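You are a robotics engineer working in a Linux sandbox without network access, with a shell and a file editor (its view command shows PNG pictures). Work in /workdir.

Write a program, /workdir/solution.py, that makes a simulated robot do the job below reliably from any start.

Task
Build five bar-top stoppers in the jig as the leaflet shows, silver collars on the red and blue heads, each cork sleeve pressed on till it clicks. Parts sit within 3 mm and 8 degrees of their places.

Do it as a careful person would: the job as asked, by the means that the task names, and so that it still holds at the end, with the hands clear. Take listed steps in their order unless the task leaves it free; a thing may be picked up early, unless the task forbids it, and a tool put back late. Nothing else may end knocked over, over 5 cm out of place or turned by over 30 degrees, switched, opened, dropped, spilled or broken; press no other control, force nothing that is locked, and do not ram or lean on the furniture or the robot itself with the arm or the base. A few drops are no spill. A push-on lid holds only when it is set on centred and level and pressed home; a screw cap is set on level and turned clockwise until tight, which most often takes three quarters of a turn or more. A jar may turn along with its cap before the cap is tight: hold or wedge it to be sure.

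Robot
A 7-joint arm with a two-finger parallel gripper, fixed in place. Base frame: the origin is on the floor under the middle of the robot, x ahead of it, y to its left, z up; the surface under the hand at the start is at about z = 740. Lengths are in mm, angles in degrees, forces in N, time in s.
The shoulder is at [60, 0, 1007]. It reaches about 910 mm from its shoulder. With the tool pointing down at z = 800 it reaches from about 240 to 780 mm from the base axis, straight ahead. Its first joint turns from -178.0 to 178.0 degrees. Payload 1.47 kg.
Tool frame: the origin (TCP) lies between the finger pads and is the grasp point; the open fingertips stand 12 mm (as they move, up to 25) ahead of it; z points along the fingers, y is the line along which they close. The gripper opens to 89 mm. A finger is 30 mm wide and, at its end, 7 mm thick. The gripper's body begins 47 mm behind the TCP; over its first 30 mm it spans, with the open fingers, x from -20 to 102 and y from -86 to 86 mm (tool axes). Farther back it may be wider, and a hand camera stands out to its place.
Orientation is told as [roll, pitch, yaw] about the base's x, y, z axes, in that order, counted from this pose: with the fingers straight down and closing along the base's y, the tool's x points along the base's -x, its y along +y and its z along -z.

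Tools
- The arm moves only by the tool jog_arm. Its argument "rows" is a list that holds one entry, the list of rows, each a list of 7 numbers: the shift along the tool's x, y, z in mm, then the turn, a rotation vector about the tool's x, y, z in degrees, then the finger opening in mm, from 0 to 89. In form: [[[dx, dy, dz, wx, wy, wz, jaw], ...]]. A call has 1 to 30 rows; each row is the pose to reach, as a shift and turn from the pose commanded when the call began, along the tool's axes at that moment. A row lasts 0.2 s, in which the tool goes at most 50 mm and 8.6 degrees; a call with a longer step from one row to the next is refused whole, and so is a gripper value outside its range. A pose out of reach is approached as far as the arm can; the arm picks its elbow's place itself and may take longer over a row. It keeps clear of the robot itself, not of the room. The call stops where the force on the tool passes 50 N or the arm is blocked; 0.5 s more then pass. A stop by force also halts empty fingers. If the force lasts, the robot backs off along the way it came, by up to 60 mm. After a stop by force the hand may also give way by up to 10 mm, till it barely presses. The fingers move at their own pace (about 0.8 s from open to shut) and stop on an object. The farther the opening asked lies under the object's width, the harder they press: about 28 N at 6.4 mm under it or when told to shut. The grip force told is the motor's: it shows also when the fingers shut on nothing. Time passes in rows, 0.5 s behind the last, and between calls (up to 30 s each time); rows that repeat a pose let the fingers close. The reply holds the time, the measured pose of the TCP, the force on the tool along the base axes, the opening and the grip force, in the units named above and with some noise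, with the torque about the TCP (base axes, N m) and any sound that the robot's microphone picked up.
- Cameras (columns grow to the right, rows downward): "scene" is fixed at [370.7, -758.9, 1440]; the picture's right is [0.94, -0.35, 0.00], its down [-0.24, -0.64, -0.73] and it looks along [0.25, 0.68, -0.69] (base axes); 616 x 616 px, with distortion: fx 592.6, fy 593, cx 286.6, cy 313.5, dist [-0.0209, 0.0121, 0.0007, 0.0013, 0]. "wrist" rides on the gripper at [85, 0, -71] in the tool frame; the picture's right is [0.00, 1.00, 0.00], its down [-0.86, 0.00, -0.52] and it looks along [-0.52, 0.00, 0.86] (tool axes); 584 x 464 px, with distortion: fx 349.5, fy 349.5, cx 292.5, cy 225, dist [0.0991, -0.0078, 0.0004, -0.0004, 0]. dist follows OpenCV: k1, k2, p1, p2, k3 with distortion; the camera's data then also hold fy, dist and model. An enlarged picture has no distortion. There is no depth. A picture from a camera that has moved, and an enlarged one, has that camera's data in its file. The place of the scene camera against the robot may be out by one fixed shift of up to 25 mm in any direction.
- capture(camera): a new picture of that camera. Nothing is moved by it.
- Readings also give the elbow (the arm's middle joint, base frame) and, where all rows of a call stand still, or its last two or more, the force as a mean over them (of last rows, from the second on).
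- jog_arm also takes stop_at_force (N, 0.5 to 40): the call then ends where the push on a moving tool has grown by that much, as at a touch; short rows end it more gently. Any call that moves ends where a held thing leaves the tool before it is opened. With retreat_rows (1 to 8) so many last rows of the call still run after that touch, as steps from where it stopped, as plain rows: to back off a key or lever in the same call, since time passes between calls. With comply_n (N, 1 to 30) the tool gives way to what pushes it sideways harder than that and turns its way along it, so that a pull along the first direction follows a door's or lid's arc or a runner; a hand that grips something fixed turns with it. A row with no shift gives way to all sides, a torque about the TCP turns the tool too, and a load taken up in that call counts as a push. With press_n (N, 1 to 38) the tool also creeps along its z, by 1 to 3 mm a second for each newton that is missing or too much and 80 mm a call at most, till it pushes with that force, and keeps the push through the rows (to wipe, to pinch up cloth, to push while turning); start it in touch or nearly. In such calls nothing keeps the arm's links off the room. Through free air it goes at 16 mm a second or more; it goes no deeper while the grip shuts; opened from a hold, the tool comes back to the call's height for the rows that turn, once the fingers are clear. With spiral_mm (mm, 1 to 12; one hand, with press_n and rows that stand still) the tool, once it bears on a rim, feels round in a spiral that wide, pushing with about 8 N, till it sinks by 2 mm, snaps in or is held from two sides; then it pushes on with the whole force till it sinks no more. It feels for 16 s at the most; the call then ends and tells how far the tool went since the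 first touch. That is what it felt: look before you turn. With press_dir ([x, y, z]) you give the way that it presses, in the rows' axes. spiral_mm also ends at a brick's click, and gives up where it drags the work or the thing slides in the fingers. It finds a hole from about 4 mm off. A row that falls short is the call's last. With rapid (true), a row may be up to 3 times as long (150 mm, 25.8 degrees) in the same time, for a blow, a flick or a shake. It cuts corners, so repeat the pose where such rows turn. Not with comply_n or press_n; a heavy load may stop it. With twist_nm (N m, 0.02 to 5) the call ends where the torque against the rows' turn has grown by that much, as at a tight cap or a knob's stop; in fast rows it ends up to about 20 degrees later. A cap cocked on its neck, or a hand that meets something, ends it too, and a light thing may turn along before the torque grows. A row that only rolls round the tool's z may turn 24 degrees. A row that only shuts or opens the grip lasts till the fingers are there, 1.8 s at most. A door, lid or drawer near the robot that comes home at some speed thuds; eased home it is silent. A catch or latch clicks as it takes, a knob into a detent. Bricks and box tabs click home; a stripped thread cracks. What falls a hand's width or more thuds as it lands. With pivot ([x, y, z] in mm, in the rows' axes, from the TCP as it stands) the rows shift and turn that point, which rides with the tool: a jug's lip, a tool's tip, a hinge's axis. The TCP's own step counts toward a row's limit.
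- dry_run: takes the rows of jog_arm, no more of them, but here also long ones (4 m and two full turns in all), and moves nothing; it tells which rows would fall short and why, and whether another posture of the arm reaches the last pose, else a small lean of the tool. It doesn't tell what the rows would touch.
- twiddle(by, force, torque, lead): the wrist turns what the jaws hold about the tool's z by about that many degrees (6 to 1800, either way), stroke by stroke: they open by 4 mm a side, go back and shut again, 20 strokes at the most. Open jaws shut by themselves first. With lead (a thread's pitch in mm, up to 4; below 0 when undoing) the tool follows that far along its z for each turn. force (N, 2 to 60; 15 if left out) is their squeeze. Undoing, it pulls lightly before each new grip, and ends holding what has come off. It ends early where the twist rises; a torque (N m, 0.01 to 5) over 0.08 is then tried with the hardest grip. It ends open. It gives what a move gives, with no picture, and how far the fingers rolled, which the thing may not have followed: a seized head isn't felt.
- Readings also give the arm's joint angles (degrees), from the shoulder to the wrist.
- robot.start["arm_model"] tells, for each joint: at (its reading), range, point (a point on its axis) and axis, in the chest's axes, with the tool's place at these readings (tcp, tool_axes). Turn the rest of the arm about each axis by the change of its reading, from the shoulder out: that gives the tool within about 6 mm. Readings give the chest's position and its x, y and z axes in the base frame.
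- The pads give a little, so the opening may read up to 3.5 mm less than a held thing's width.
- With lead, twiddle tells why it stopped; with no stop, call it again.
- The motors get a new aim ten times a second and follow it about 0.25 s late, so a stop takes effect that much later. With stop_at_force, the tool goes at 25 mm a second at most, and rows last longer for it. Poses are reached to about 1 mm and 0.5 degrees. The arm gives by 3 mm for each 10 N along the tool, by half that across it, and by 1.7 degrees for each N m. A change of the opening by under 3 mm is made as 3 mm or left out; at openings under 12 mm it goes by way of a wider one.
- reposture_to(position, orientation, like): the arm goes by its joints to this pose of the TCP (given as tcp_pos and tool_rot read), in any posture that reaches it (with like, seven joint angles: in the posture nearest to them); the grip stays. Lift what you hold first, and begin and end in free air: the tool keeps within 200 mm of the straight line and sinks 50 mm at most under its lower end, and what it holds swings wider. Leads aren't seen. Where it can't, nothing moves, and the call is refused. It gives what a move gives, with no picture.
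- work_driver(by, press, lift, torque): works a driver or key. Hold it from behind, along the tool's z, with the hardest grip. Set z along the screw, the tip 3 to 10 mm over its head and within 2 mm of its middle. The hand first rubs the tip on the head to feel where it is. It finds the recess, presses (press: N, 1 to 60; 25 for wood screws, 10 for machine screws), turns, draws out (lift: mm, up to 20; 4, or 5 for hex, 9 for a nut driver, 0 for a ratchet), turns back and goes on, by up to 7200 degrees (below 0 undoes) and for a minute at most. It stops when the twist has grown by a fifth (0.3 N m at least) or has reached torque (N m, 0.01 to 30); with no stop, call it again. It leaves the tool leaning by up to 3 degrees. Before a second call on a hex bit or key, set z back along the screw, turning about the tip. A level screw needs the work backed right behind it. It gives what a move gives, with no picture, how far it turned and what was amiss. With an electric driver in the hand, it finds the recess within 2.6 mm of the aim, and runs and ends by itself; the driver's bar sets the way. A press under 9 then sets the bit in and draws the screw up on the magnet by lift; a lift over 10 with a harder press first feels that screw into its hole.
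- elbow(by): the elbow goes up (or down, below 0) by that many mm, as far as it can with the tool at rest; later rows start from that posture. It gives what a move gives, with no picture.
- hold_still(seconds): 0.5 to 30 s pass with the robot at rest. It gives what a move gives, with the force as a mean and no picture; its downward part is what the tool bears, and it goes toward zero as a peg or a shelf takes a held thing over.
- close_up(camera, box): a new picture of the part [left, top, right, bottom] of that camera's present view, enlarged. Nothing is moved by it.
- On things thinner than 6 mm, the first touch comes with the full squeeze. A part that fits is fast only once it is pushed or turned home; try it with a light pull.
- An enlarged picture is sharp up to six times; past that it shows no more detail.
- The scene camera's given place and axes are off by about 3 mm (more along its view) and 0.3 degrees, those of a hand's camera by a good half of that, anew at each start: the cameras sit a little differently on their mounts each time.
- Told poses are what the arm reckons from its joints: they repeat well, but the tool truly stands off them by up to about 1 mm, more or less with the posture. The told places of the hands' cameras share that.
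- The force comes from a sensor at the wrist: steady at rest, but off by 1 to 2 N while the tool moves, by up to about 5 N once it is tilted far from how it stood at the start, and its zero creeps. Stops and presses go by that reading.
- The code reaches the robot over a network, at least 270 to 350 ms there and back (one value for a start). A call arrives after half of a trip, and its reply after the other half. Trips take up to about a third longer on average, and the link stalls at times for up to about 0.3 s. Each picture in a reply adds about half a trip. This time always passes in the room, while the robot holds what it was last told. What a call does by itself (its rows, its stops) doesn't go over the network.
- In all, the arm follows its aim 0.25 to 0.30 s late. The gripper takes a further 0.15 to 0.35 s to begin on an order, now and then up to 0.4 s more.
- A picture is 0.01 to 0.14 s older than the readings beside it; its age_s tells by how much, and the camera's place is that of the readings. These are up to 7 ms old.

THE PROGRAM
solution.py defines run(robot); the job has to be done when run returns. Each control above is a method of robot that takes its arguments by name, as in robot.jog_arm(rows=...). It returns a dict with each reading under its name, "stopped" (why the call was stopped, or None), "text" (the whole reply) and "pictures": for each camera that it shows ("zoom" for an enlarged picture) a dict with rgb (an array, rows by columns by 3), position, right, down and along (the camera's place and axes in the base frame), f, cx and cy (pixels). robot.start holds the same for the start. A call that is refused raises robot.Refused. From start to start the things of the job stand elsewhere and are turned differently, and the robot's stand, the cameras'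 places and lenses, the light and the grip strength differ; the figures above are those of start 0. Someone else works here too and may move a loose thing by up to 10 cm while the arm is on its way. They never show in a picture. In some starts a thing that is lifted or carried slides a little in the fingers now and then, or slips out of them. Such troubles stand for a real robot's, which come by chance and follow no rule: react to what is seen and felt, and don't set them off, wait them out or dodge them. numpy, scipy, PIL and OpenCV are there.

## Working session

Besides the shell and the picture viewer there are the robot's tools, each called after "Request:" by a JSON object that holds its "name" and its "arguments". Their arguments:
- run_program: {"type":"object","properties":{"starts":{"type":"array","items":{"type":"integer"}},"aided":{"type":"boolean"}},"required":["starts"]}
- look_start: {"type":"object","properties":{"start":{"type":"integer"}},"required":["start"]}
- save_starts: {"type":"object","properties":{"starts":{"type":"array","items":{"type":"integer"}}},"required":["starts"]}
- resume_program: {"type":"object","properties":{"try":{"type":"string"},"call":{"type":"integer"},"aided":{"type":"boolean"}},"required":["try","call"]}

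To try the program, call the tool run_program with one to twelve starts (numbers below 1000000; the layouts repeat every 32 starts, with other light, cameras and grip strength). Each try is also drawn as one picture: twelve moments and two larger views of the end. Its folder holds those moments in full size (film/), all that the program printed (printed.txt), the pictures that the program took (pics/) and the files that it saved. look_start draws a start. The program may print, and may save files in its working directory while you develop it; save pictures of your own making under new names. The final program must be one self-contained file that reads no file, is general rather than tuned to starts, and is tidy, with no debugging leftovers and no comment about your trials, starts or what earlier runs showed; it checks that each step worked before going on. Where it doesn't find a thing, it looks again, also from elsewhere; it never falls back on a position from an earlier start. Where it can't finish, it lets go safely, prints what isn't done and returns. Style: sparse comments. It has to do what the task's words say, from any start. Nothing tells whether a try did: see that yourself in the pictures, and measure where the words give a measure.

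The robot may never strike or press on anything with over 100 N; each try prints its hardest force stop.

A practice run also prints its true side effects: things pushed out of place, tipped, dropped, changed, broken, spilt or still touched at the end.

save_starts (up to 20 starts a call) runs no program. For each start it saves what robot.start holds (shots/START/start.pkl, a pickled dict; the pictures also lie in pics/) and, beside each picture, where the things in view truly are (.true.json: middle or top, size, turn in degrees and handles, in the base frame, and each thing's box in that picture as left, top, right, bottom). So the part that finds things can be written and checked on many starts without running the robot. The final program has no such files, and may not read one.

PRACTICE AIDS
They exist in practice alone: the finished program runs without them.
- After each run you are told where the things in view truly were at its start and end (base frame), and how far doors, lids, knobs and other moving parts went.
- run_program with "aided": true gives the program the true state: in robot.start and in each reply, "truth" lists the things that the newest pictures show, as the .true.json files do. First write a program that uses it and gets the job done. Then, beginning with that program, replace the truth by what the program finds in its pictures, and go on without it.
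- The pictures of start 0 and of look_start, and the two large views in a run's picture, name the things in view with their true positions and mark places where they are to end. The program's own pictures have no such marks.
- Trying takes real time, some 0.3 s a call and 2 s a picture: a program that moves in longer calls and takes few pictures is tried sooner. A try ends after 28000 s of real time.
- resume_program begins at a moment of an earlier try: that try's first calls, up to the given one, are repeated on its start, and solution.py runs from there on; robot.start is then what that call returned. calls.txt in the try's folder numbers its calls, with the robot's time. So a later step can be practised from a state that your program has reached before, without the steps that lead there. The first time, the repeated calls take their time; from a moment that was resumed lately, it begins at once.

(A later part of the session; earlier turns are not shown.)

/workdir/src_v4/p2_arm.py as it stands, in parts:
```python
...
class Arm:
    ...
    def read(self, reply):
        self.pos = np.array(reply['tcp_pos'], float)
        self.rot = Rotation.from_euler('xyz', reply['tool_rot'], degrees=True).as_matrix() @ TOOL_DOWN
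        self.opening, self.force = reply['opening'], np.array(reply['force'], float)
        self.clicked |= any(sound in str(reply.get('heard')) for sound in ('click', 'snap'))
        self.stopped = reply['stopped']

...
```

Request:
{"name": "run_program", "arguments": {"starts": [64,69,78,79,100,103,104], "aided": true}}

```text
start 64: the program ran to its end; ended at 1441 s after 602 calls; force stops 0; side effects: bartop collar white on the floor; picture: runs/020_start64/film.png
truly, at the start (base frame, mm): stopper head middle [667.0, 296.0, 766.0], turned -67.0 degrees; stopper collar middle [517.0, -76.0, 744.0], turned -47.0 degrees; stopper head middle [638.0, 181.0, 766.0], turned -67.0 degrees; stopper collar middle [762.0, -116.0, 744.0], turned 36.0 degrees; stopper head middle [589.0, 295.0, 766.0], turned -67.0 degrees; stopper collar middle [781.0, -7.0, 744.0], turned 73.0 degrees; stopper head middle [692.0, 237.0, 766.0], turned -67.0 degrees; stopper collar middle [737.0, -59.0, 744.0], turned 133.0 degrees; stopper head middle [613.0, 238.0, 766.0], turned -67.0 degrees; stopper collar middle [721.0, 0.0, 744.0], turned -89.0 degrees; cork sleeve middle [489.0, -371.0, 756.0], turned -77.0 degrees; cork sleeve middle [502.0, -432.0, 756.0], turned -77.0 degrees; cork sleeve middle [516.0, -492.0, 756.0], turned -77.0 degrees; cork sleeve middle [565.0, -385.0, 756.0], turned -77.0 degrees; cork sleeve middle [580.0, -447.0, 756.0], turned -77.0 degrees; head tray middle [646.0, 252.0, 747.0], turned -67.0 degrees
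truly, at the end (base frame, mm): stopper head middle [635.0, 36.0, 776.0], turned -91.0 degrees; stopper collar middle [635.0, -80.0, 776.0], turned -26.0 degrees; stopper head middle [635.0, -22.0, 776.0], turned -89.0 degrees; stopper collar middle [635.0, -138.0, 776.0], turned 94.0 degrees; stopper head middle [635.0, -80.0, 776.0], turned -89.0 degrees; stopper head middle [635.0, -138.0, 776.0], turned -91.0 degrees; stopper collar middle [635.0, -22.0, 776.0], turned -167.0 degrees; stopper head middle [635.0, -196.0, 776.0], turned -113.0 degrees; stopper collar middle [635.0, 36.0, 776.0], turned -47.0 degrees; cork sleeve middle [635.0, -22.0, 793.0], turned -86.0 degrees; cork sleeve middle [635.0, -138.0, 793.0], turned -95.0 degrees; cork sleeve middle [516.0, -492.0, 756.0], turned -77.0 degrees; cork sleeve middle [635.0, 36.0, 793.0], turned -92.0 degrees; cork sleeve middle [635.0, -80.0, 793.0], turned -76.0 degrees; leaflet middle [935.0, -81.0, 873.0], turned -89.0 degrees; head tray middle [646.0, 252.0, 747.0], turned -67.0 degrees
The collar of the green stopper: no gold collar was found where the fingers can take it.
The collar of the green stopper: no gold collar was found where the fingers can take it.
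The collar of the green stopper: no gold collar was found where the fingers can take it.
Not done: green stopper: collar

start 69: the program ran to its end; ended at 1385 s after 608 calls; force stops 0; side effects: none; picture: runs/020_start69/film.png
truly, at the start (base frame, mm): stopper head middle [530.0, 509.0, 766.0], turned -66.0 degrees; stopper collar middle [453.0, 185.0, 744.0], turned -167.0 degrees; stopper head middle [502.0, 394.0, 766.0], turned -66.0 degrees; stopper collar middle [773.0, -155.0, 744.0], turned 58.0 degrees; stopper head middle [452.0, 508.0, 766.0], turned -66.0 degrees; stopper collar middle [740.0, 349.0, 744.0], turned -156.0 degrees; stopper head middle [556.0, 451.0, 766.0], turned -66.0 degrees; stopper collar middle [666.0, 489.0, 744.0], turned 134.0 degrees; stopper head middle [477.0, 451.0, 766.0], turned -66.0 degrees; stopper collar middle [478.0, 79.0, 744.0], turned 110.0 degrees; cork sleeve middle [432.0, -145.0, 756.0], turned -60.0 degrees; cork sleeve middle [463.0, -198.0, 756.0], turned -60.0 degrees; cork sleeve middle [493.0, -252.0, 756.0], turned -60.0 degrees; cork sleeve middle [509.0, -135.0, 756.0], turned -60.0 degrees; cork sleeve middle [541.0, -190.0, 756.0], turned -60.0 degrees; sleeve tray middle [494.0, -180.0, 747.0], turned -60.0 degrees
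truly, at the end (base frame, mm): stopper head middle [585.0, 236.0, 776.0], turned 151.0 degrees; stopper collar middle [585.0, 120.0, 776.0], turned -135.0 degrees; stopper head middle [585.0, 178.0, 776.0], turned -111.0 degrees; stopper collar middle [584.0, 62.0, 776.0], turned 76.0 degrees; stopper head middle [585.0, 120.0, 776.0], turned -120.0 degrees; stopper collar middle [585.0, 236.0, 776.0], turned -134.0 degrees; stopper head middle [585.0, 62.0, 776.0], turned -116.0 degrees; stopper collar middle [585.0, 178.0, 776.0], turned 54.0 degrees; stopper head middle [585.0, 4.0, 776.0], turned -112.0 degrees; stopper collar middle [585.0, 4.0, 776.0], turned 151.0 degrees; cork sleeve middle [585.0, 120.0, 793.0], turned 30.0 degrees; cork sleeve middle [585.0, 178.0, 793.0], turned -72.0 degrees; cork sleeve middle [585.0, 236.0, 793.0], turned -81.0 degrees; cork sleeve middle [585.0, 4.0, 793.0], turned -35.0 degrees; cork sleeve middle [585.0, 62.0, 793.0], turned -46.0 degrees; leaflet middle [878.0, 154.0, 873.0], turned -89.0 degrees
All five stoppers are built, and each sleeve clicked.

start 78: the program ran to its end; ended at 2104 s after 900 calls; force stops 0; side effects: none; picture: runs/020_start78/film.png
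truly, at the start (base frame, mm): stopper head middle [623.0, 452.0, 766.0], turned -110.0 degrees; stopper collar middle [702.0, -192.0, 744.0], turned -106.0 degrees; stopper head middle [524.0, 388.0, 766.0], turned -110.0 degrees; stopper collar middle [684.0, -38.0, 744.0], turned -75.0 degrees; stopper head middle [566.0, 504.0, 766.0], turned -110.0 degrees; stopper collar middle [668.0, -108.0, 744.0], turned -46.0 degrees; stopper head middle [601.0, 391.0, 766.0], turned -110.0 degrees; stopper collar middle [431.0, 0.0, 744.0], turned 173.0 degrees; stopper head middle [545.0, 446.0, 766.0], turned -110.0 degrees; stopper collar middle [702.0, 188.0, 744.0], turned 134.0 degrees; cork sleeve middle [531.0, -222.0, 756.0], turned -84.0 degrees; cork sleeve middle [538.0, -284.0, 756.0], turned -84.0 degrees; cork sleeve middle [545.0, -346.0, 756.0], turned -84.0 degrees; cork sleeve middle [606.0, -244.0, 756.0], turned -84.0 degrees; cork sleeve middle [613.0, -308.0, 756.0], turned -84.0 degrees; sleeve tray middle [573.0, -280.0, 747.0], turned -84.0 degrees
truly, at the end (base frame, mm): stopper head middle [585.0, 186.0, 776.0], turned -144.0 degrees; stopper collar middle [585.0, -46.0, 776.0], turned -80.0 degrees; stopper head middle [585.0, 128.0, 776.0], turned -151.0 degrees; stopper collar middle [585.0, 12.0, 776.0], turned -74.0 degrees; stopper head middle [585.0, 70.0, 776.0], turned -150.0 degrees; stopper collar middle [585.0, 70.0, 776.0], turned 165.0 degrees; stopper head middle [585.0, 12.0, 776.0], turned -170.0 degrees; stopper collar middle [585.0, 128.0, 776.0], turned -136.0 degrees; stopper head middle [585.0, -46.0, 776.0], turned -161.0 degrees; stopper collar middle [585.0, 186.0, 776.0], turned 27.0 degrees; cork sleeve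 middle [585.0, 186.0, 793.0], turned -108.0 degrees; cork sleeve middle [585.0, 70.0, 793.0], turned -105.0 degrees; cork sleeve middle [585.0, -46.0, 793.0], turned -128.0 degrees; cork sleeve middle [585.0, 128.0, 793.0], turned 52.0 degrees; cork sleeve middle [585.0, 12.0, 793.0], turned -94.0 degrees; leaflet middle [857.0, 42.0, 873.0], turned -86.0 degrees
All five stoppers are built, and each sleeve clicked.

start 79: the program ran to its end; ended at 1455 s after 623 calls; force stops 0; side effects: none; picture: runs/020_start79/film.png
truly, at the start (base frame, mm): stopper head middle [644.0, 181.0, 766.0], turned -100.0 degrees; stopper collar middle [472.0, -405.0, 744.0], turned 129.0 degrees; stopper head middle [557.0, 101.0, 766.0], turned -100.0 degrees; stopper collar middle [480.0, -167.0, 744.0], turned -16.0 degrees; stopper head middle [579.0, 223.0, 766.0], turned -100.0 degrees; stopper collar middle [423.0, -221.0, 744.0], turned -137.0 degrees; stopper head middle [633.0, 118.0, 766.0], turned -100.0 degrees; stopper collar middle [503.0, -97.0, 744.0], turned 66.0 degrees; stopper head middle [568.0, 162.0, 766.0], turned -100.0 degrees; stopper collar middle [708.0, -135.0, 744.0], turned 151.0 degrees; cork sleeve middle [602.0, -389.0, 756.0], turned -81.0 degrees; cork sleeve middle [611.0, -451.0, 756.0], turned -81.0 degrees; cork sleeve middle [621.0, -512.0, 756.0], turned -81.0 degrees; cork sleeve middle [677.0, -408.0, 756.0], turned -81.0 degrees; cork sleeve middle [687.0, -471.0, 756.0], turned -81.0 degrees; head tray middle [603.0, 155.0, 747.0], turned -100.0 degrees
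truly, at the end (base frame, mm): stopper head middle [585.0, -14.0, 776.0], turned -108.0 degrees; stopper collar middle [584.0, -14.0, 776.0], turned -134.0 degrees; stopper head middle [585.0, -72.0, 776.0], turned -113.0 degrees; stopper collar middle [585.0, -72.0, 776.0], turned -24.0 degrees; stopper head middle [585.0, -130.0, 776.0], turned -103.0 degrees; stopper collar middle [584.0, -246.0, 776.0], turned -128.0 degrees; stopper head middle [585.0, -188.0, 776.0], turned -137.0 degrees; stopper collar middle [585.0, -188.0, 776.0], turned 47.0 degrees; stopper head middle [585.0, -246.0, 776.0], turned 129.0 degrees; stopper collar middle [585.0, -130.0, 776.0], turned 152.0 degrees; cork sleeve middle [585.0, -246.0, 793.0], turned -105.0 degrees; cork sleeve middle [585.0, -130.0, 793.0], turned -114.0 degrees; cork sleeve middle [585.0, -14.0, 793.0], turned -75.0 degrees; cork sleeve middle [585.0, -188.0, 793.0], turned -66.0 degrees; cork sleeve middle [585.0, -72.0, 793.0], turned -82.0 degrees; leaflet middle [871.0, -147.0, 873.0], turned -88.0 degrees
All five stoppers are built, and each sleeve clicked.

start 100: the program ran to its end; ended at 1820 s after 798 calls; force stops 0; side effects: none; picture: runs/020_start100/film.png
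truly, at the start (base frame, mm): stopper head middle [545.0, 245.0, 766.0], turned -107.0 degrees; stopper collar middle [592.0, -347.0, 744.0], turned 121.0 degrees; stopper head middle [449.0, 175.0, 766.0], turned -107.0 degrees; stopper collar middle [765.0, 39.0, 744.0], turned 75.0 degrees; stopper head middle [484.0, 294.0, 766.0], turned -107.0 degrees; stopper collar middle [477.0, -132.0, 744.0], turned -21.0 degrees; stopper head middle [526.0, 183.0, 766.0], turned -107.0 degrees; stopper collar middle [432.0, -75.0, 744.0], turned -88.0 degrees; stopper head middle [466.0, 234.0, 766.0], turned -107.0 degrees; stopper collar middle [425.0, -304.0, 744.0], turned -83.0 degrees; cork sleeve middle [485.0, -442.0, 756.0], turned -87.0 degrees; cork sleeve middle [488.0, -504.0, 756.0], turned -87.0 degrees; cork sleeve middle [491.0, -566.0, 756.0], turned -87.0 degrees; cork sleeve middle [558.0, -469.0, 756.0], turned -87.0 degrees; cork sleeve middle [561.0, -533.0, 756.0], turned -87.0 degrees; head tray middle [501.0, 224.0, 747.0], turned -107.0 degrees
truly, at the end (base frame, mm): stopper head middle [585.0, -14.0, 776.0], turned -102.0 degrees; stopper collar middle [585.0, -246.0, 776.0], turned -153.0 degrees; stopper head middle [585.0, -72.0, 776.0], turned 43.0 degrees; stopper collar middle [585.0, -72.0, 776.0], turned 43.0 degrees; stopper head middle [585.0, -130.0, 776.0], turned 175.0 degrees; stopper collar middle [586.0, -130.0, 776.0], turned -49.0 degrees; stopper head middle [585.0, -188.0, 776.0], turned -115.0 degrees; stopper collar middle [585.0, -188.0, 776.0], turned -37.0 degrees; stopper head middle [585.0, -246.0, 776.0], turned -130.0 degrees; stopper collar middle [585.0, -14.0, 776.0], turned 6.0 degrees; cork sleeve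 middle [585.0, -246.0, 793.0], turned -34.0 degrees; cork sleeve middle [585.0, -130.0, 793.0], turned -94.0 degrees; cork sleeve middle [585.0, -14.0, 793.0], turned -105.0 degrees; cork sleeve middle [585.0, -188.0, 793.0], turned 109.0 degrees; cork sleeve middle [585.0, -72.0, 793.0], turned -70.0 degrees; leaflet middle [837.0, -234.0, 873.0], turned -90.0 degrees
All five stoppers are built, and each sleeve clicked.

start 103: the program ran to its end; ended at 1662 s after 736 calls; force stops 0; side effects: none; picture: runs/020_start103/film.png
truly, at the start (base frame, mm): stopper head middle [522.0, 296.0, 766.0], turned -85.0 degrees; stopper collar middle [680.0, 60.0, 744.0], turned 76.0 degrees; stopper head middle [458.0, 196.0, 766.0], turned -85.0 degrees; stopper collar middle [432.0, -98.0, 744.0], turned -102.0 degrees; stopper head middle [447.0, 320.0, 766.0], turned -85.0 degrees; stopper collar middle [504.0, -9.0, 744.0], turned 0.0 degrees; stopper head middle [527.0, 232.0, 766.0], turned -85.0 degrees; stopper collar middle [689.0, -130.0, 744.0], turned 72.0 degrees; stopper head middle [453.0, 258.0, 766.0], turned -85.0 degrees; stopper collar middle [473.0, -196.0, 744.0], turned 24.0 degrees; cork sleeve middle [571.0, -364.0, 756.0], turned -105.0 degrees; cork sleeve middle [556.0, -424.0, 756.0], turned -105.0 degrees; cork sleeve middle [540.0, -484.0, 756.0], turned -105.0 degrees; cork sleeve middle [633.0, -411.0, 756.0], turned -105.0 degrees; cork sleeve middle [617.0, -473.0, 756.0], turned -105.0 degrees; sleeve tray middle [590.0, -433.0, 747.0], turned -105.0 degrees
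truly, at the end (base frame, mm): stopper head middle [585.0, 36.0, 776.0], turned -114.0 degrees; stopper collar middle [585.0, 36.0, 776.0], turned 11.0 degrees; stopper head middle [585.0, -22.0, 776.0], turned -113.0 degrees; stopper collar middle [585.0, -22.0, 776.0], turned 163.0 degrees; stopper head middle [585.0, -80.0, 776.0], turned -86.0 degrees; stopper collar middle [585.0, -81.0, 776.0], turned 78.0 degrees; stopper head middle [585.0, -138.0, 776.0], turned -114.0 degrees; stopper collar middle [585.0, -138.0, 776.0], turned -106.0 degrees; stopper head middle [585.0, -196.0, 776.0], turned -115.0 degrees; stopper collar middle [585.0, -196.0, 776.0], turned 16.0 degrees; cork sleeve middle [585.0, -196.0, 793.0], turned 19.0 degrees; cork sleeve middle [585.0, -80.0, 793.0], turned -135.0 degrees; cork sleeve middle [585.0, 36.0, 793.0], turned -108.0 degrees; cork sleeve middle [585.0, -138.0, 793.0], turned -115.0 degrees; cork sleeve middle [585.0, -22.0, 793.0], turned 98.0 degrees; leaflet middle [879.0, -76.0, 873.0], turned -91.0 degrees
All five stoppers are built, and each sleeve clicked.

start 104: the program ran to its end; ended at 1203 s after 529 calls; force stops 0; side effects: none; picture: runs/020_start104/film.png
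truly, at the start (base frame, mm): stopper head middle [593.0, 297.0, 766.0], turned -123.0 degrees; stopper collar middle [782.0, -215.0, 744.0], turned 154.0 degrees; stopper head middle [481.0, 257.0, 766.0], turned -123.0 degrees; stopper collar middle [790.0, 176.0, 744.0], turned 96.0 degrees; stopper head middle [548.0, 361.0, 766.0], turned -123.0 degrees; stopper collar middle [724.0, 305.0, 744.0], turned 59.0 degrees; stopper head middle [558.0, 243.0, 766.0], turned -123.0 degrees; stopper collar middle [703.0, 93.0, 744.0], turned -124.0 degrees; stopper head middle [515.0, 309.0, 766.0], turned -123.0 degrees; stopper collar middle [494.0, -9.0, 744.0], turned 132.0 degrees; cork sleeve middle [544.0, -337.0, 756.0], turned -65.0 degrees; cork sleeve middle [571.0, -393.0, 756.0], turned -65.0 degrees; cork sleeve middle [598.0, -449.0, 756.0], turned -65.0 degrees; cork sleeve middle [622.0, -333.0, 756.0], turned -65.0 degrees; cork sleeve middle [650.0, -391.0, 756.0], turned -65.0 degrees; sleeve tray middle [603.0, -378.0, 747.0], turned -65.0 degrees
truly, at the end (base frame, mm): stopper head middle [635.0, 86.0, 776.0], turned -140.0 degrees; stopper collar middle [635.0, -146.0, 776.0], turned -134.0 degrees; stopper head middle [635.0, 28.0, 776.0], turned -149.0 degrees; stopper collar middle [635.0, 28.0, 776.0], turned 76.0 degrees; stopper head middle [635.0, -30.0, 776.0], turned -138.0 degrees; stopper collar middle [635.0, 86.0, 776.0], turned 94.0 degrees; stopper head middle [635.0, -88.0, 776.0], turned -132.0 degrees; stopper collar middle [635.0, -88.0, 776.0], turned 174.0 degrees; stopper head middle [635.0, -146.0, 776.0], turned -149.0 degrees; stopper collar middle [635.0, -30.0, 776.0], turned 174.0 degrees; cork sleeve middle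 [635.0, -88.0, 793.0], turned -107.0 degrees; cork sleeve middle [635.0, 28.0, 793.0], turned -74.0 degrees; cork sleeve middle [635.0, 86.0, 793.0], turned -73.0 degrees; cork sleeve middle [635.0, -146.0, 793.0], turned -73.0 degrees; cork sleeve middle [635.0, -30.0, 793.0], turned -71.0 degrees; leaflet middle [927.0, -73.0, 873.0], turned -92.0 degrees
All five stoppers are built, and each sleeve clicked.
```

```bash
cd /workdir && python3 anom.py 020_start64 | cut -c1-700; for d in runs/020_*; do echo "$d drops $(grep -ac '^DROP' $d/trace.txt) reach $(grep -ac 'out of reach' $d/trace.txt) graspfail $(grep -ac '^grasp.*False' $d/trace.txt)"; done; ./build.sh; awk 'length>120 {print FILENAME":"FNR": "length}' src/p1_vision.py src/p2_arm.py src/p3_job.py; wc -l solution.py; python3 - <<'E'
import ast,re
s=open('solution.py').read(); t=ast.parse(s)
names=[n.name for n in ast.walk(t) if isinstance(n,(ast.FunctionDef,ast.ClassDef))]+[x.id for n in t.body if isinstance(n,ast.Assign) for g in n.targets for x in ast.walk(g) if isinstance(x,ast.Name)]+[a.asname or a.name for n in t.body if isinstance(n,(ast.Import,ast.ImportFrom)) for a in n.names]
print('unused',[n for n in names if len(re.findall(r'\b'+n+r'\b',s))<2])
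for f in ast.walk(t):
    if isinstance(f,ast.FunctionDef):
        st={x.id for x in ast.walk(f) if isinstance(x,ast.Name) and isinstance(x.ctx,ast.Store)}|{a.arg for a in f.args.args}; ld={x.id for x in ast.walk(f) if isinstance(x,ast.Name) and isinstance(x.ctx,ast.Load)}
        if st-ld-{'_','self'}: print(f.name,st-ld-{'_','self'})
E
```

```text
020_start64 grip 28 spirals 13 snaps 4 repos 70 | @112 DROP 'green', 'head')  f1.0 T; @251 DROP 'green', 'collar')  f1.0 T; @252 heard thud, thud; @272 suspects 1 10s; @280 resolve collar None 3s; @293 suspects 2 11s; @301 resolve collar None 2s; @309 resolve collar None 2s; @322 suspects 1 10s; @330 resolve collar None 2s; @330 locate collar, gold,  Stuck('no gold collar was fou; @342 suspects 2 11s; @350 resolve collar None 7s; @358 resolve collar None 7s; @371 suspects 0 11s; @383 suspects 0 11s; @383 locate collar, gold,  Stuck('no gold collar was fou; @394 suspects 0 10s; @406 suspects 0 10s; @418 suspects 1 10s; @426 resolve collar None 2s; @426 locate collar, gold,  Stuck('no gold col
The collar of the green stopper: no gold collar was found where the fingers can take it.
The collar of the gree
runs/020_start100 drops 7 reach 0 graspfail 0
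runs/020_start103 drops 6 reach 2 graspfail 0
runs/020_start104 drops 4 reach 0 graspfail 0
runs/020_start64 drops 3 reach 0 graspfail 0
runs/020_start69 drops 5 reach 0 graspfail 0
runs/020_start78 drops 6 reach 0 graspfail 2
runs/020_start79 drops 2 reach 0 graspfail 0
src/p1_vision.py:403: 125
src/p3_job.py:279: 125
1425 solution.py
unused ['__post_init__']
support {'points'}
```

```bash
cd /workdir && cat build.sh && sed -n 395,410p src/p1_vision.py && sed -n 272,285p src/p3_job.py && grep -n "def support" -A14 src/p1_vision.py && awk 'length>120 {print FILENAME": "FNR": "length}' src/p*.py
```

```text
#!/bin/bash
cd /workdir; cat src/p1_vision.py src/p2_arm.py src/p3_job.py "$@" > solution.py; python3 -c "import solution"

    def scan(self, poses, least=0.45, wanted=None, tile=56):
        """Finds parts all over the picture, or where wanted likes its colours. A pose gives kind, axis and height."""
        small = self.shrunk(1.1 * (self.eye[2] - poses[0].middle[2]) / self.f[0])
        mask = np.ones(small.size[::-1], bool) if wanted is None else wanted(small.smooth)
        found = []
        for v in range(tile // 2, small.size[1] + tile // 2, tile):
            for u in range(tile // 2, small.size[0] + tile // 2, tile):
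                if small.ray((u, v))[2] > -0.45 or mask[v - tile // 2:v + tile // 2, u - tile // 2:u + tile // 2].sum() < 25:
                    continue
                for pose in poses:
                    part = pose.centred(small.meet((u, v), pose.middle))
                    scores = small.shift_scores(part, tile // 2, masked=False)
                    peaks = (scores > least) & (scores == cv2.dilate(scores, np.ones((9, 9), np.uint8)))
                    for row, col in np.argwhere(peaks):
                        place = small.meet((u + col - tile // 2, v + row - tile // 2), pose.middle)
                rims = np.concatenate([circle * r + UP * z for r, z in part.shape.profile]) @ part.frame.T + part.pos
                points += [rims - UP * drop for drop in range(0, int(part.shape.height), 8)]
        return np.concatenate(points)

    def crowding(self, tcp, rot, opening, points):
        """A cost for how near the hand comes to the points, to the bench, and to what stands behind the jig."""
        near = (points[flat(points - tcp) < 260] - tcp) @ rot
        boxes = np.concatenate([hand_boxes(opening), [[[70, -18, -105], [116, 18, -62]], [[-45, -55, -260], [45, 55, -80]]]])
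        gaps = np.linalg.norm(np.maximum(np.maximum(boxes[:, :1] - near, near - boxes[:, 1:]), 0), axis=2)
        corners = tcp + np.array([[98, 0, -63], [116, 0, -62], [0, -55, -47], [0, 55, -47]]) @ rot.T
        wall = np.clip((self.behind(corners) - [90, 110, 150, 150]) * 1.9, 24, 126)
        return 3 * max(6 - gaps.min(initial=99), 0) ** 2 + max((self.table + wall - corners[:, 2]).max(), 0)

    def free_spots(self):
367:    def support(self, part, others=()):
368-        """The share of the part's outline that the picture bears out."""
369-        points, pixels, normals, outline = self.model(part, others)
370-        if outline.sum() < 8:
371-            return 0.
372-        leeway = max(0.45 * self.scale(part.middle), 0.9)
373-        offsets, strength = self.nearest_edges(pixels[outline], normals[outline], 1.5 * leeway)
374-        return float(np.mean(strength * np.exp(-0.5 * (offsets / leeway) ** 2)))
375-
376-    def share_shown(self, part, others=()):
377-        return self.model(part, others)[3].sum() / self.model(part, masked=False)[3].sum()
378-
379-    def colours(self, part, others=()):
380-        frame = part.frame
381-        points = part.shape.skin((self.eye - part.pos) @ frame) @ frame.T + part.pos
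src/p1_vision.py: 403: 125
src/p3_job.py: 279: 125
```

```bash
cd /workdir && cat src/p1_vision.py
```

```text
"""Builds five bar-top stoppers in the jig: heads first, then collars, then cork sleeves."""
from collections import Counter
from contextlib import suppress
from dataclasses import dataclass, replace
from functools import cached_property
from itertools import product

import cv2
import numpy as np
from scipy.optimize import least_squares, linear_sum_assignment
from scipy.spatial.transform import Rotation

UP = np.array([0., 0., 1.])
SHOULDER = np.array([60., 0., 1007.])
TOOL_DOWN = np.diag([-1., 1., -1.])
BINS = 12


def unit(v):
    return v / np.maximum(np.linalg.norm(v, axis=-1, keepdims=True), 1e-9)


def turn(vector):
    return Rotation.from_rotvec(vector, degrees=True).as_matrix()


def heading(degrees):
    return np.array([np.cos(np.radians(degrees)), np.sin(np.radians(degrees)), 0.])


def bearing(v):
    return np.degrees(np.arctan2(v[1], v[0]))


def wrap(degrees):
    return (degrees + 180) % 360 - 180


def flat(v):
    return np.linalg.norm(np.asarray(v)[..., :2], axis=-1)


def angle(a, b):
    return np.degrees(np.arccos(np.clip(a @ b, -1, 1)))


class Shape:
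    """A turned part, given by its closed (radius, height) profile."""

    def __init__(self, *profile):
        self.profile = np.array(profile, float)
        self.side = np.roll(self.profile, -1, 0) - self.profile
        self.normal = unit(self.side[:, ::-1] * [1, -1])
        self.radius, self.height = self.profile.max(0)
        solid = np.zeros((600, 240), np.uint8)
        cv2.fillPoly(solid, [np.round((self.profile + [0, 1]) * 160).astype(np.int32)], 1, shift=4)
        self.solid = cv2.erode(solid, np.ones((3, 3), np.uint8)).astype(bool)

    def holds(self, points):
        rows = np.clip(np.round(points[..., 2] * 10 + 10), 0, 599).astype(int)
        cols = np.clip(np.round(flat(points) * 10), 0, 239).astype(int)
        return self.solid[rows, cols]

    def hides(self, points, eye):
        return self.holds(points[:, None] + unit(eye - points)[:, None] * np.arange(0.8, 50, 0.8)[:, None]).any(1)

    @cached_property
    def filling(self):
        grid = np.mgrid[-22:22:2, -22:22:2, 1:46:2].reshape(3, -1).T
        return grid[self.holds(grid)]

    def facing(self, i, r, z, a, eye):
        return self.normal[i, 0] * (eye[0] * np.cos(a) + eye[1] * np.sin(a) - r) + self.normal[i, 1] * (eye[2] - z) > 0

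    def edges(self, eye, gap):
        """Visible edge points, their tangents, and which of them are outline rather than crease."""
        rows = []
        for i, (r, z) in enumerate(self.profile):
            if r > 0:
                a = np.linspace(0, 2 * np.pi, max(8, int(2 * np.pi * r / gap)), endpoint=False)
                before, after = self.facing(i - 1, r, z, a, eye), self.facing(i, r, z, a, eye)
                c, s, o = np.cos(a), np.sin(a), np.zeros_like(a)
                rows.append(np.stack([r * c, r * s, o + z, -s, c, o, before ^ after], 1)[before | after])
            count = int(np.linalg.norm(self.side[i]) / gap)
            if self.normal[i, 0] > 0.1 and count:
                graze = (r - self.normal[i, 1] * (eye[2] - z) / self.normal[i, 0]) / max(flat(eye), 1e-6)
                if abs(graze) < 1:
                    rr, zz = (self.profile[i] + np.outer((np.arange(count) + 0.5) / count, self.side[i])).T
                    dr, dz = np.outer(unit(self.side[i]), np.ones(count))
                    for a in np.arctan2(eye[1], eye[0]) + np.arccos(graze) * np.array([-1, 1]):
                        c, s = np.cos(a), np.sin(a)
                        rows.append(np.stack([rr * c, rr * s, zz, dr * c, dr * s, dz, np.ones(count)], 1))
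        rows = np.concatenate(rows)
        rows = rows[~self.hides(rows[:, :3], eye)]
        return rows[:, :3], rows[:, 3:6], rows[:, 6] > 0

    def skin(self, eye):
        """Points on the broad faces that are well turned to the eye."""
        a = np.linspace(0, 2 * np.pi, 24, endpoint=False)
        rows = []
        for i in np.flatnonzero((np.linalg.norm(self.side, axis=1) > 2.5) & (self.normal[:, 0] > -0.1)):
            for t in (0.3, 0.5, 0.7):
                r, z = self.profile[i] + t * self.side[i]
                nr, nz = self.normal[i]
                points = np.stack([r * np.cos(a), r * np.sin(a), z + 0 * a], 1)
                normals = np.stack([nr * np.cos(a), nr * np.sin(a), nz + 0 * a], 1)
                rows.append(points[(normals * unit(eye - points)).sum(1) > 0.5])
        points = np.concatenate(rows)
        return points[~self.hides(points, eye)]


SHAPES = {
    'nest': Shape((16.45, 0), (21.5, 0), (21.5, 5.6), (21.1, 6), (18, 6), (16.45, 4.5)),
    'head': Shape((0, 0), (15.2, 0), (16, 0.8), (16, 17.2), (15.2, 18), (4.5, 18), (4.5, 42.5), (3, 44), (0, 44)),
    'collar': Shape((5.8, 0), (12.6, 0), (13, 0.4), (13, 7.6), (12.6, 8), (5.8, 8), (4.8, 7), (4.8, 1)),
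    'sleeve': Shape((5.8, 0), (10, 0), (10, 22), (8.1, 25), (0, 25), (0, 20), (4.8, 20), (4.8, 1)),
}


@dataclass(eq=False)
class Part:
    """pos is the middle of the part's foot, axis points to its top."""
    kind: str
    pos: np.ndarray
    axis: np.ndarray = None
    colour: str = None
    support: float = 0.

    def __post_init__(self):
        self.pos = np.array(self.pos, float)
        self.axis = UP if self.axis is None else unit(np.array(self.axis, float))

    @property
    def shape(self):
        return SHAPES[self.kind]

    @property
    def middle(self):
        return self.pos + self.axis * self.shape.height / 2

    @property
    def span(self):
        """The heights of its lowest and highest point."""
        r, h = self.shape.profile.T
        z, spread = self.pos[2] + h * self.axis[2], r * flat(self.axis)
        return (z - spread).min(), (z + spread).max()

    @property
    def upright(self):
        return self.axis[2] > 0.999

    @property
    def frame(self):
        x = unit(np.cross([0, 1, 0] if abs(self.axis[1]) < 0.9 else [1, 0, 0], self.axis))
        return np.stack([x, np.cross(self.axis, x), self.axis], 1)

    @property
    def filling(self):
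        """Points all through its volume."""
        return self.shape.filling @ self.frame.T + self.pos

    def moved(self, shift, rotation=np.eye(3)):
        """The part turned about its middle and shifted."""
        axis = rotation @ self.axis
        return replace(self, pos=self.middle + shift - axis * self.shape.height / 2, axis=axis)

    def pointed(self, axis):
        return replace(self, pos=self.middle - axis * self.shape.height / 2, axis=axis)

    def centred(self, point):
        return self.moved(point - self.middle)

    def resting(self, floor):
        return self.moved(UP * (floor - self.span[0]))

    def within(self, origin, rot):
        """The part as told in that frame; placed undoes it."""
        return replace(self, pos=(self.pos - origin) @ rot, axis=self.axis @ rot)

    def placed(self, origin, rot):
        return replace(self, pos=origin + rot @ self.pos, axis=rot @ self.axis)

    def hides(self, points, eye):
        frame = self.frame
        return self.shape.hides((points - self.pos) @ frame, (eye - self.pos) @ frame)

    def holds(self, points):
        return self.shape.holds((points - self.pos) @ self.frame)


def tip_length(opening):
    return np.interp(opening, [0, 15, 25, 35, 45, 60, 75, 89], [24.4, 25, 24.8, 24.4, 23.4, 20.7, 17, 12.1])


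def hand_boxes(opening):
    """Fingers, links and body as (low corner, high corner) in the tool frame."""
    tip, y = tip_length(opening), opening / 2
    half = [([-15.5, y, tip - 52], [15.5, y + 7.5, tip]),
            ([-9, y, tip - 60], [9, y + 14, tip - 14]),
            ([-16, y, -47], [16, y + 24, tip - 40])]
    other = [([low[0], -high[1], low[2]], [high[0], -low[1], high[2]]) for low, high in half]
    return np.array(half + other + [([-22, -86, -80], [22, 86, -47])], float)


def sample(image, pixels):
    return cv2.remap(image, pixels.astype(np.float32), None, cv2.INTER_LINEAR, borderMode=cv2.BORDER_REPLICATE)


class View:
    """A picture with its camera. mount corrects the camera's told place: (shift, turn) in its own axes."""

    def __init__(self, picture, mount=np.zeros(6), hand=None):
        self.picture, self.mount, self.hand = picture, mount, hand
        self.rgb = np.ascontiguousarray(picture['rgb'])
        self.size = np.array(self.rgb.shape[1::-1])
        told = np.array([picture['right'], picture['down'], picture['along']], float)
        self.eye = np.array(picture['position'], float) + mount[:3] @ told
        self.axes = turn(mount[3:]).T @ told
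        self.f = np.array([picture['f'], picture.get('fy', picture['f'])], float)
        self.centre = np.array([picture['cx'], picture['cy']], float)
        self.dist = np.array(picture.get('dist', np.zeros(5)), float)
        self.smaller = {}

    @cached_property
    def smooth(self):
        return cv2.GaussianBlur(np.float32(self.rgb), (0, 0), 0.8)

    @cached_property
    def vivid(self):
        """The picture with its colours strengthened, since cork differs from the bench mainly in hue."""
        return 2 * self.smooth - self.smooth.mean(2, keepdims=True)

    def shrunk(self, k):
        k = round(k * 20) / 20
        if k > 0.8:
            return self
        if k not in self.smaller:
            size = np.round(self.size * max(k, 0.1)).astype(int)
            (fx, fy), (cx, cy) = self.f * size / self.size, (self.centre + 0.5) * size / self.size - 0.5
            rgb = cv2.resize(self.rgb, tuple(size), interpolation=cv2.INTER_AREA)
            picture = {**self.picture, 'rgb': rgb, 'f': fx, 'fy': fy, 'cx': cx, 'cy': cy}
            self.smaller[k] = View(picture, self.mount, self.hand)
        return self.smaller[k]

    def distort(self, q):
        k1, k2, p1, p2, k3 = self.dist
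        x, y = q[..., 0], q[..., 1]
        r = np.minimum(x * x + y * y, 3)
        gain = 1 + r * (k1 + r * (k2 + r * k3))
        return np.stack([x * gain + 2 * p1 * x * y + p2 * (r + 2 * x * x),
                         y * gain + 2 * p2 * x * y + p1 * (r + 2 * y * y)], -1)

    def project(self, points):
        q = (points - self.eye) @ self.axes.T
        return self.distort(q[..., :2] / np.maximum(q[..., 2:], 1)) * self.f + self.centre

    def ray(self, pixel):
        seen = (np.asarray(pixel, float) - self.centre) / self.f
        q = seen
        for _ in range(8):
            q = q + seen - self.distort(q)
        return unit(np.append(q, 1) @ self.axes)

    def meet(self, pixel, point, normal=UP):
        ray = self.ray(pixel)
        return self.eye + ray * ((point - self.eye) @ normal) / (ray @ normal)

    def scale(self, point):
        """Pixels per mm at that point."""
        return self.f[0] / max((point - self.eye) @ self.axes[2], 1)

    def rgb_at(self, points):
        return sample(self.smooth, self.project(points)[None])[0]

    def shows(self, points):
        """Which points lie in the picture and not behind the fingers."""
        pixels = self.project(points)
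        seen = ((pixels > 2) & (pixels < self.size - 3)).all(1)
        if self.hand is not None:
            tcp, rot, opening = self.hand
            eye = (self.eye - tcp) @ rot
            way = (points - tcp) @ rot - eye
            cuts = (hand_boxes(opening)[:, :, None] - eye) / np.where(np.abs(way) < 1e-6, 1e-6, way)
            enter, leave = cuts.min(1).max(-1), cuts.max(1).min(-1)
            seen &= ~((enter < leave) & (enter > 0) & (enter < 0.98)).any(0)
        return seen

    def slopes(self):
        """Relative colour gradient along each of BINS directions."""
        level = cv2.GaussianBlur(self.rgb.mean(2, np.float32), (0, 0), 2) + 20
        gx, gy = (cv2.Sobel(self.vivid, cv2.CV_32F, *order, scale=1 / 8) for order in ((1, 0), (0, 1)))
        return np.array([np.linalg.norm(gx * np.float32(np.cos(a)) + gy * np.float32(np.sin(a)), axis=2) / level
                         for a in np.arange(BINS) * np.pi / BINS])

    @cached_property
    def responses(self):
        """For each direction, how surely an edge of that normal lies at each pixel (0 to 255)."""
        slopes = self.slopes()
        steepest = slopes.max(0) + 1e-6
        sure = steepest ** 2 / (steepest ** 2 + 0.04 ** 2)
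        ridge = np.minimum(1.15 * steepest / cv2.dilate(steepest, np.ones((3, 3), np.uint8)), 1)
        return [np.uint8((slope / steepest) ** 6 * (255 * sure * ridge) + 0.5) for slope in slopes]

    @cached_property
    def edge_map(self):
        return self.slopes().max(0) > 0.035

    def edgy(self, points):
        """At which of the points the picture shows an edge."""
        u, v = np.clip(np.round(self.project(points)), 0, self.size - 1).astype(int).T
        return self.edge_map[v, u]

    def model(self, part, others=(), masked=True):
        """The part's edge points, their pixels and normals, and which of them should stand out."""
        frame = part.frame
        gap = max(1.2, 2.5 / self.scale(part.middle))
        points, tangents, outline = part.shape.edges((self.eye - part.pos) @ frame, gap)
        toward = unit(self.eye - part.middle) @ part.axis
        if part.kind == 'collar' and abs(toward) > 0.5:
            # A collar's side mirrors the bench; the rims of its near face show better than its outline.
            outline = (points[:, 2] - part.shape.height / 2) * np.sign(toward) > 0
        points, tangents = points @ frame.T + part.pos, tangents @ frame.T
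        keep = self.shows(points) if masked else np.ones(len(points), bool)
        for other in others:
            keep &= ~other.hides(points, self.eye)
        points, tangents = points[keep], tangents[keep]
        pixels = self.project(points)
        normals = unit(self.project(points + 0.1 * tangents) - pixels)[:, ::-1] * [-1, 1]
        return points, pixels, normals, outline[keep]

    def shift_scores(self, part, reach, others=(), masked=True):
        """How well the part's edges match at each pixel shift up to reach."""
        _, pixels, normals, outline = self.model(part, others, masked)
        sums = np.zeros((2, 2 * reach + 1, 2 * reach + 1), np.float32)
        bins = np.round(np.arctan2(normals[:, 1], normals[:, 0]) / np.pi * BINS).astype(int) % BINS
        width, height = self.size.tolist()
        for u, v, k, outer in np.c_[np.round(pixels) - reach, bins, outline].astype(int).tolist():
            u0, v0, u1, v1 = max(u, 0), max(v, 0), min(u + 2 * reach + 1, width), min(v + 2 * reach + 1, height)
            if u0 < u1 and v0 < v1:
                sums[outer, v0 - v:v1 - v, u0 - u:u1 - u] += self.responses[k][v0:v1, u0:u1]
        return (sums[0] + 4 * sums[1]) / np.float32(255 * max(len(outline) + 3 * outline.sum(), 4))

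    def nearest_edges(self, pixels, normals, span):
        """Offset along each normal of the likeliest edge within span pixels, and its strength (0 to 1)."""
        steps = np.arange(-int(2 * span) - 4, int(2 * span) + 5) / 2
        values = sample(self.vivid, pixels[:, None] + normals[:, None] * steps[:, None])
        slope = np.linalg.norm(values[:, 2:] - values[:, :-2], axis=2)
        left, mid, right = slope[:, :-2], slope[:, 1:-1], slope[:, 2:]
        relative = mid / (values[:, 2:-2].mean(2) + 20)
        strength = relative ** 2 / (relative ** 2 + 0.04 ** 2) * ((mid >= left) & (mid > right))
        liking = strength * relative ** 0.3 * np.exp(-(steps[2:-2] / span) ** 2)
        at = np.arange(len(pixels)), liking.argmax(1)
        finer = 0.25 * (left - right)[at] / np.minimum((left - 2 * mid + right)[at], -1e-6)
        return steps[2:-2][at[1]] + np.clip(finer, -0.5, 0.5), strength[at]

    def pulls(self, part, freedom, others, span):
        """For each edge point: how it moves with each freedom, how far off the picture's edge is, and its weight."""
        points, pixels, normals, outline = self.model(part, others)
        if len(points) < 12:
            return np.zeros((0, len(freedom) + 2))
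        reach = span * self.scale(part.middle)
        offsets, strength = self.nearest_edges(pixels, normals, max(reach, 1.5))
        moves = freedom[:, None, :3] + np.cross(np.radians(freedom[:, None, 3:]), points - part.middle)
        jacobian = ((self.project(points + 0.01 * moves) - pixels) * normals).sum(2).T * 100
        return np.c_[np.c_[jacobian, offsets] / max(0.25 * reach, 0.4), strength * np.where(outline, 0.25, 0.125)]

    def support(self, part, others=()):
        """The share of the part's outline that the picture bears out."""
        points, pixels, normals, outline = self.model(part, others)
        if outline.sum() < 8:
            return 0.
        leeway = max(0.45 * self.scale(part.middle), 0.9)
        offsets, strength = self.nearest_edges(pixels[outline], normals[outline], 1.5 * leeway)
        return float(np.mean(strength * np.exp(-0.5 * (offsets / leeway) ** 2)))

    def share_shown(self, part, others=()):
        return self.model(part, others)[3].sum() / self.model(part, masked=False)[3].sum()

    def colours(self, part, others=()):
        frame = part.frame
        points = part.shape.skin((self.eye - part.pos) @ frame) @ frame.T + part.pos
        keep = self.shows(points)
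        for other in others:
            keep &= ~other.hides(points, self.eye)
        return self.rgb_at(points[keep]) if keep.any() else np.zeros((1, 3))

    def match(self, part, reach, free, others=()):
        """Fits the part near where it is thought to be, within reach mm."""
        small = self.shrunk(2 / self.scale(part.middle))
        pixels = int(reach * small.scale(part.middle)) + 1
        scores = small.shift_scores(part, pixels, others)
        shift = np.array(np.unravel_index(scores.argmax(), scores.shape)[::-1]) - pixels
        place = small.meet(small.project(part.middle) + shift, part.middle)
        return fit([self], part.centred(place), free, others)

    def scan(self, poses, least=0.45, wanted=None, tile=56):
        """Finds parts all over the picture, or where wanted likes its colours. A pose gives kind, axis and height."""
        small = self.shrunk(1.1 * (self.eye[2] - poses[0].middle[2]) / self.f[0])
        mask = np.ones(small.size[::-1], bool) if wanted is None else wanted(small.smooth)
        found = []
        for v in range(tile // 2, small.size[1] + tile // 2, tile):
            for u in range(tile // 2, small.size[0] + tile // 2, tile):
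                if small.ray((u, v))[2] > -0.45 or mask[v - tile // 2:v + tile // 2, u - tile // 2:u + tile // 2].sum() < 25:
                    continue
                for pose in poses:
                    part = pose.centred(small.meet((u, v), pose.middle))
                    scores = small.shift_scores(part, tile // 2, masked=False)
                    peaks = (scores > least) & (scores == cv2.dilate(scores, np.ones((9, 9), np.uint8)))
                    for row, col in np.argwhere(peaks):
                        place = small.meet((u + col - tile // 2, v + row - tile // 2), pose.middle)
                        found.append(replace(pose.centred(place), support=scores[row, col]))
        return found


def freedom(shifts=(), turns=()):
    """The ways in which a fit may move a part: likely shifts (mm) and turns (degrees), a row for each."""
    return np.array([[*s, 0, 0, 0] for s in shifts] + [[0, 0, 0, *t] for t in turns], float)


def fit(views, part, free, others=(), spans=(1.5, 1.2, 0.9, 0.6, 0.45, 0.35)):
    """Pulls the part onto the edges in the pictures, from ever shorter spans."""
    total = np.zeros(len(free))
    for span in spans:
        rows = np.concatenate([view.pulls(part, free, others, span) for view in views])
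        jacobian, offsets, step = rows[:, :-2], rows[:, -2], np.zeros(len(free))
        for _ in range(5):
            weighted = jacobian.T * rows[:, -1] / (1 + (offsets - jacobian @ step) ** 2)
            step = np.linalg.solve(weighted @ jacobian + np.eye(len(step)), weighted @ offsets - total)
        total += step
        part = part.moved(step @ free[:, :3], turn(step @ free[:, 3:]))
    return replace(part, support=np.mean([view.support(part, others) for view in views]))


def sift(views, poses, reach, rise):
    """The best places, by all the pictures, for poses that share a middle: up to reach mm aside and rise up or down."""
    middle, found = poses[0].middle, []
    views = [view.shrunk(1.1 / view.scale(middle)) for view in views]
    grid = np.stack(np.mgrid[-reach:reach:1.2, -reach:reach:1.2, -rise:rise:2.], -1)
    shifts = [np.round(view.project(middle + grid) - view.project(middle)).astype(int) for view in views]
    most = int(np.abs(shifts).max())
    for pose in poses:
        scores = np.mean([view.shift_scores(pose, most, masked=False)[shift[..., 1] + most, shift[..., 0] + most]
                          for view, shift in zip(views, shifts)], 0)
        best, level = scores.max(2), scores.argmax(2)
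        for i, j in np.argwhere((best > 0.3) & (best == cv2.dilate(best, np.ones((9, 9), np.uint8)))):
            found.append(replace(pose.moved(grid[i, j, level[i, j]]), support=best[i, j]))
    return found


def strongest(parts, apart, askew=181):
    """Of parts that lie near each other and point alike, only the best supported, and the best first."""
    kept = []
    for part in sorted(parts, key=lambda p: -p.support):
        if all(flat(part.middle - other.middle) > apart or angle(part.axis, other.axis) > askew for other in kept):
            kept.append(part)
    return kept
```

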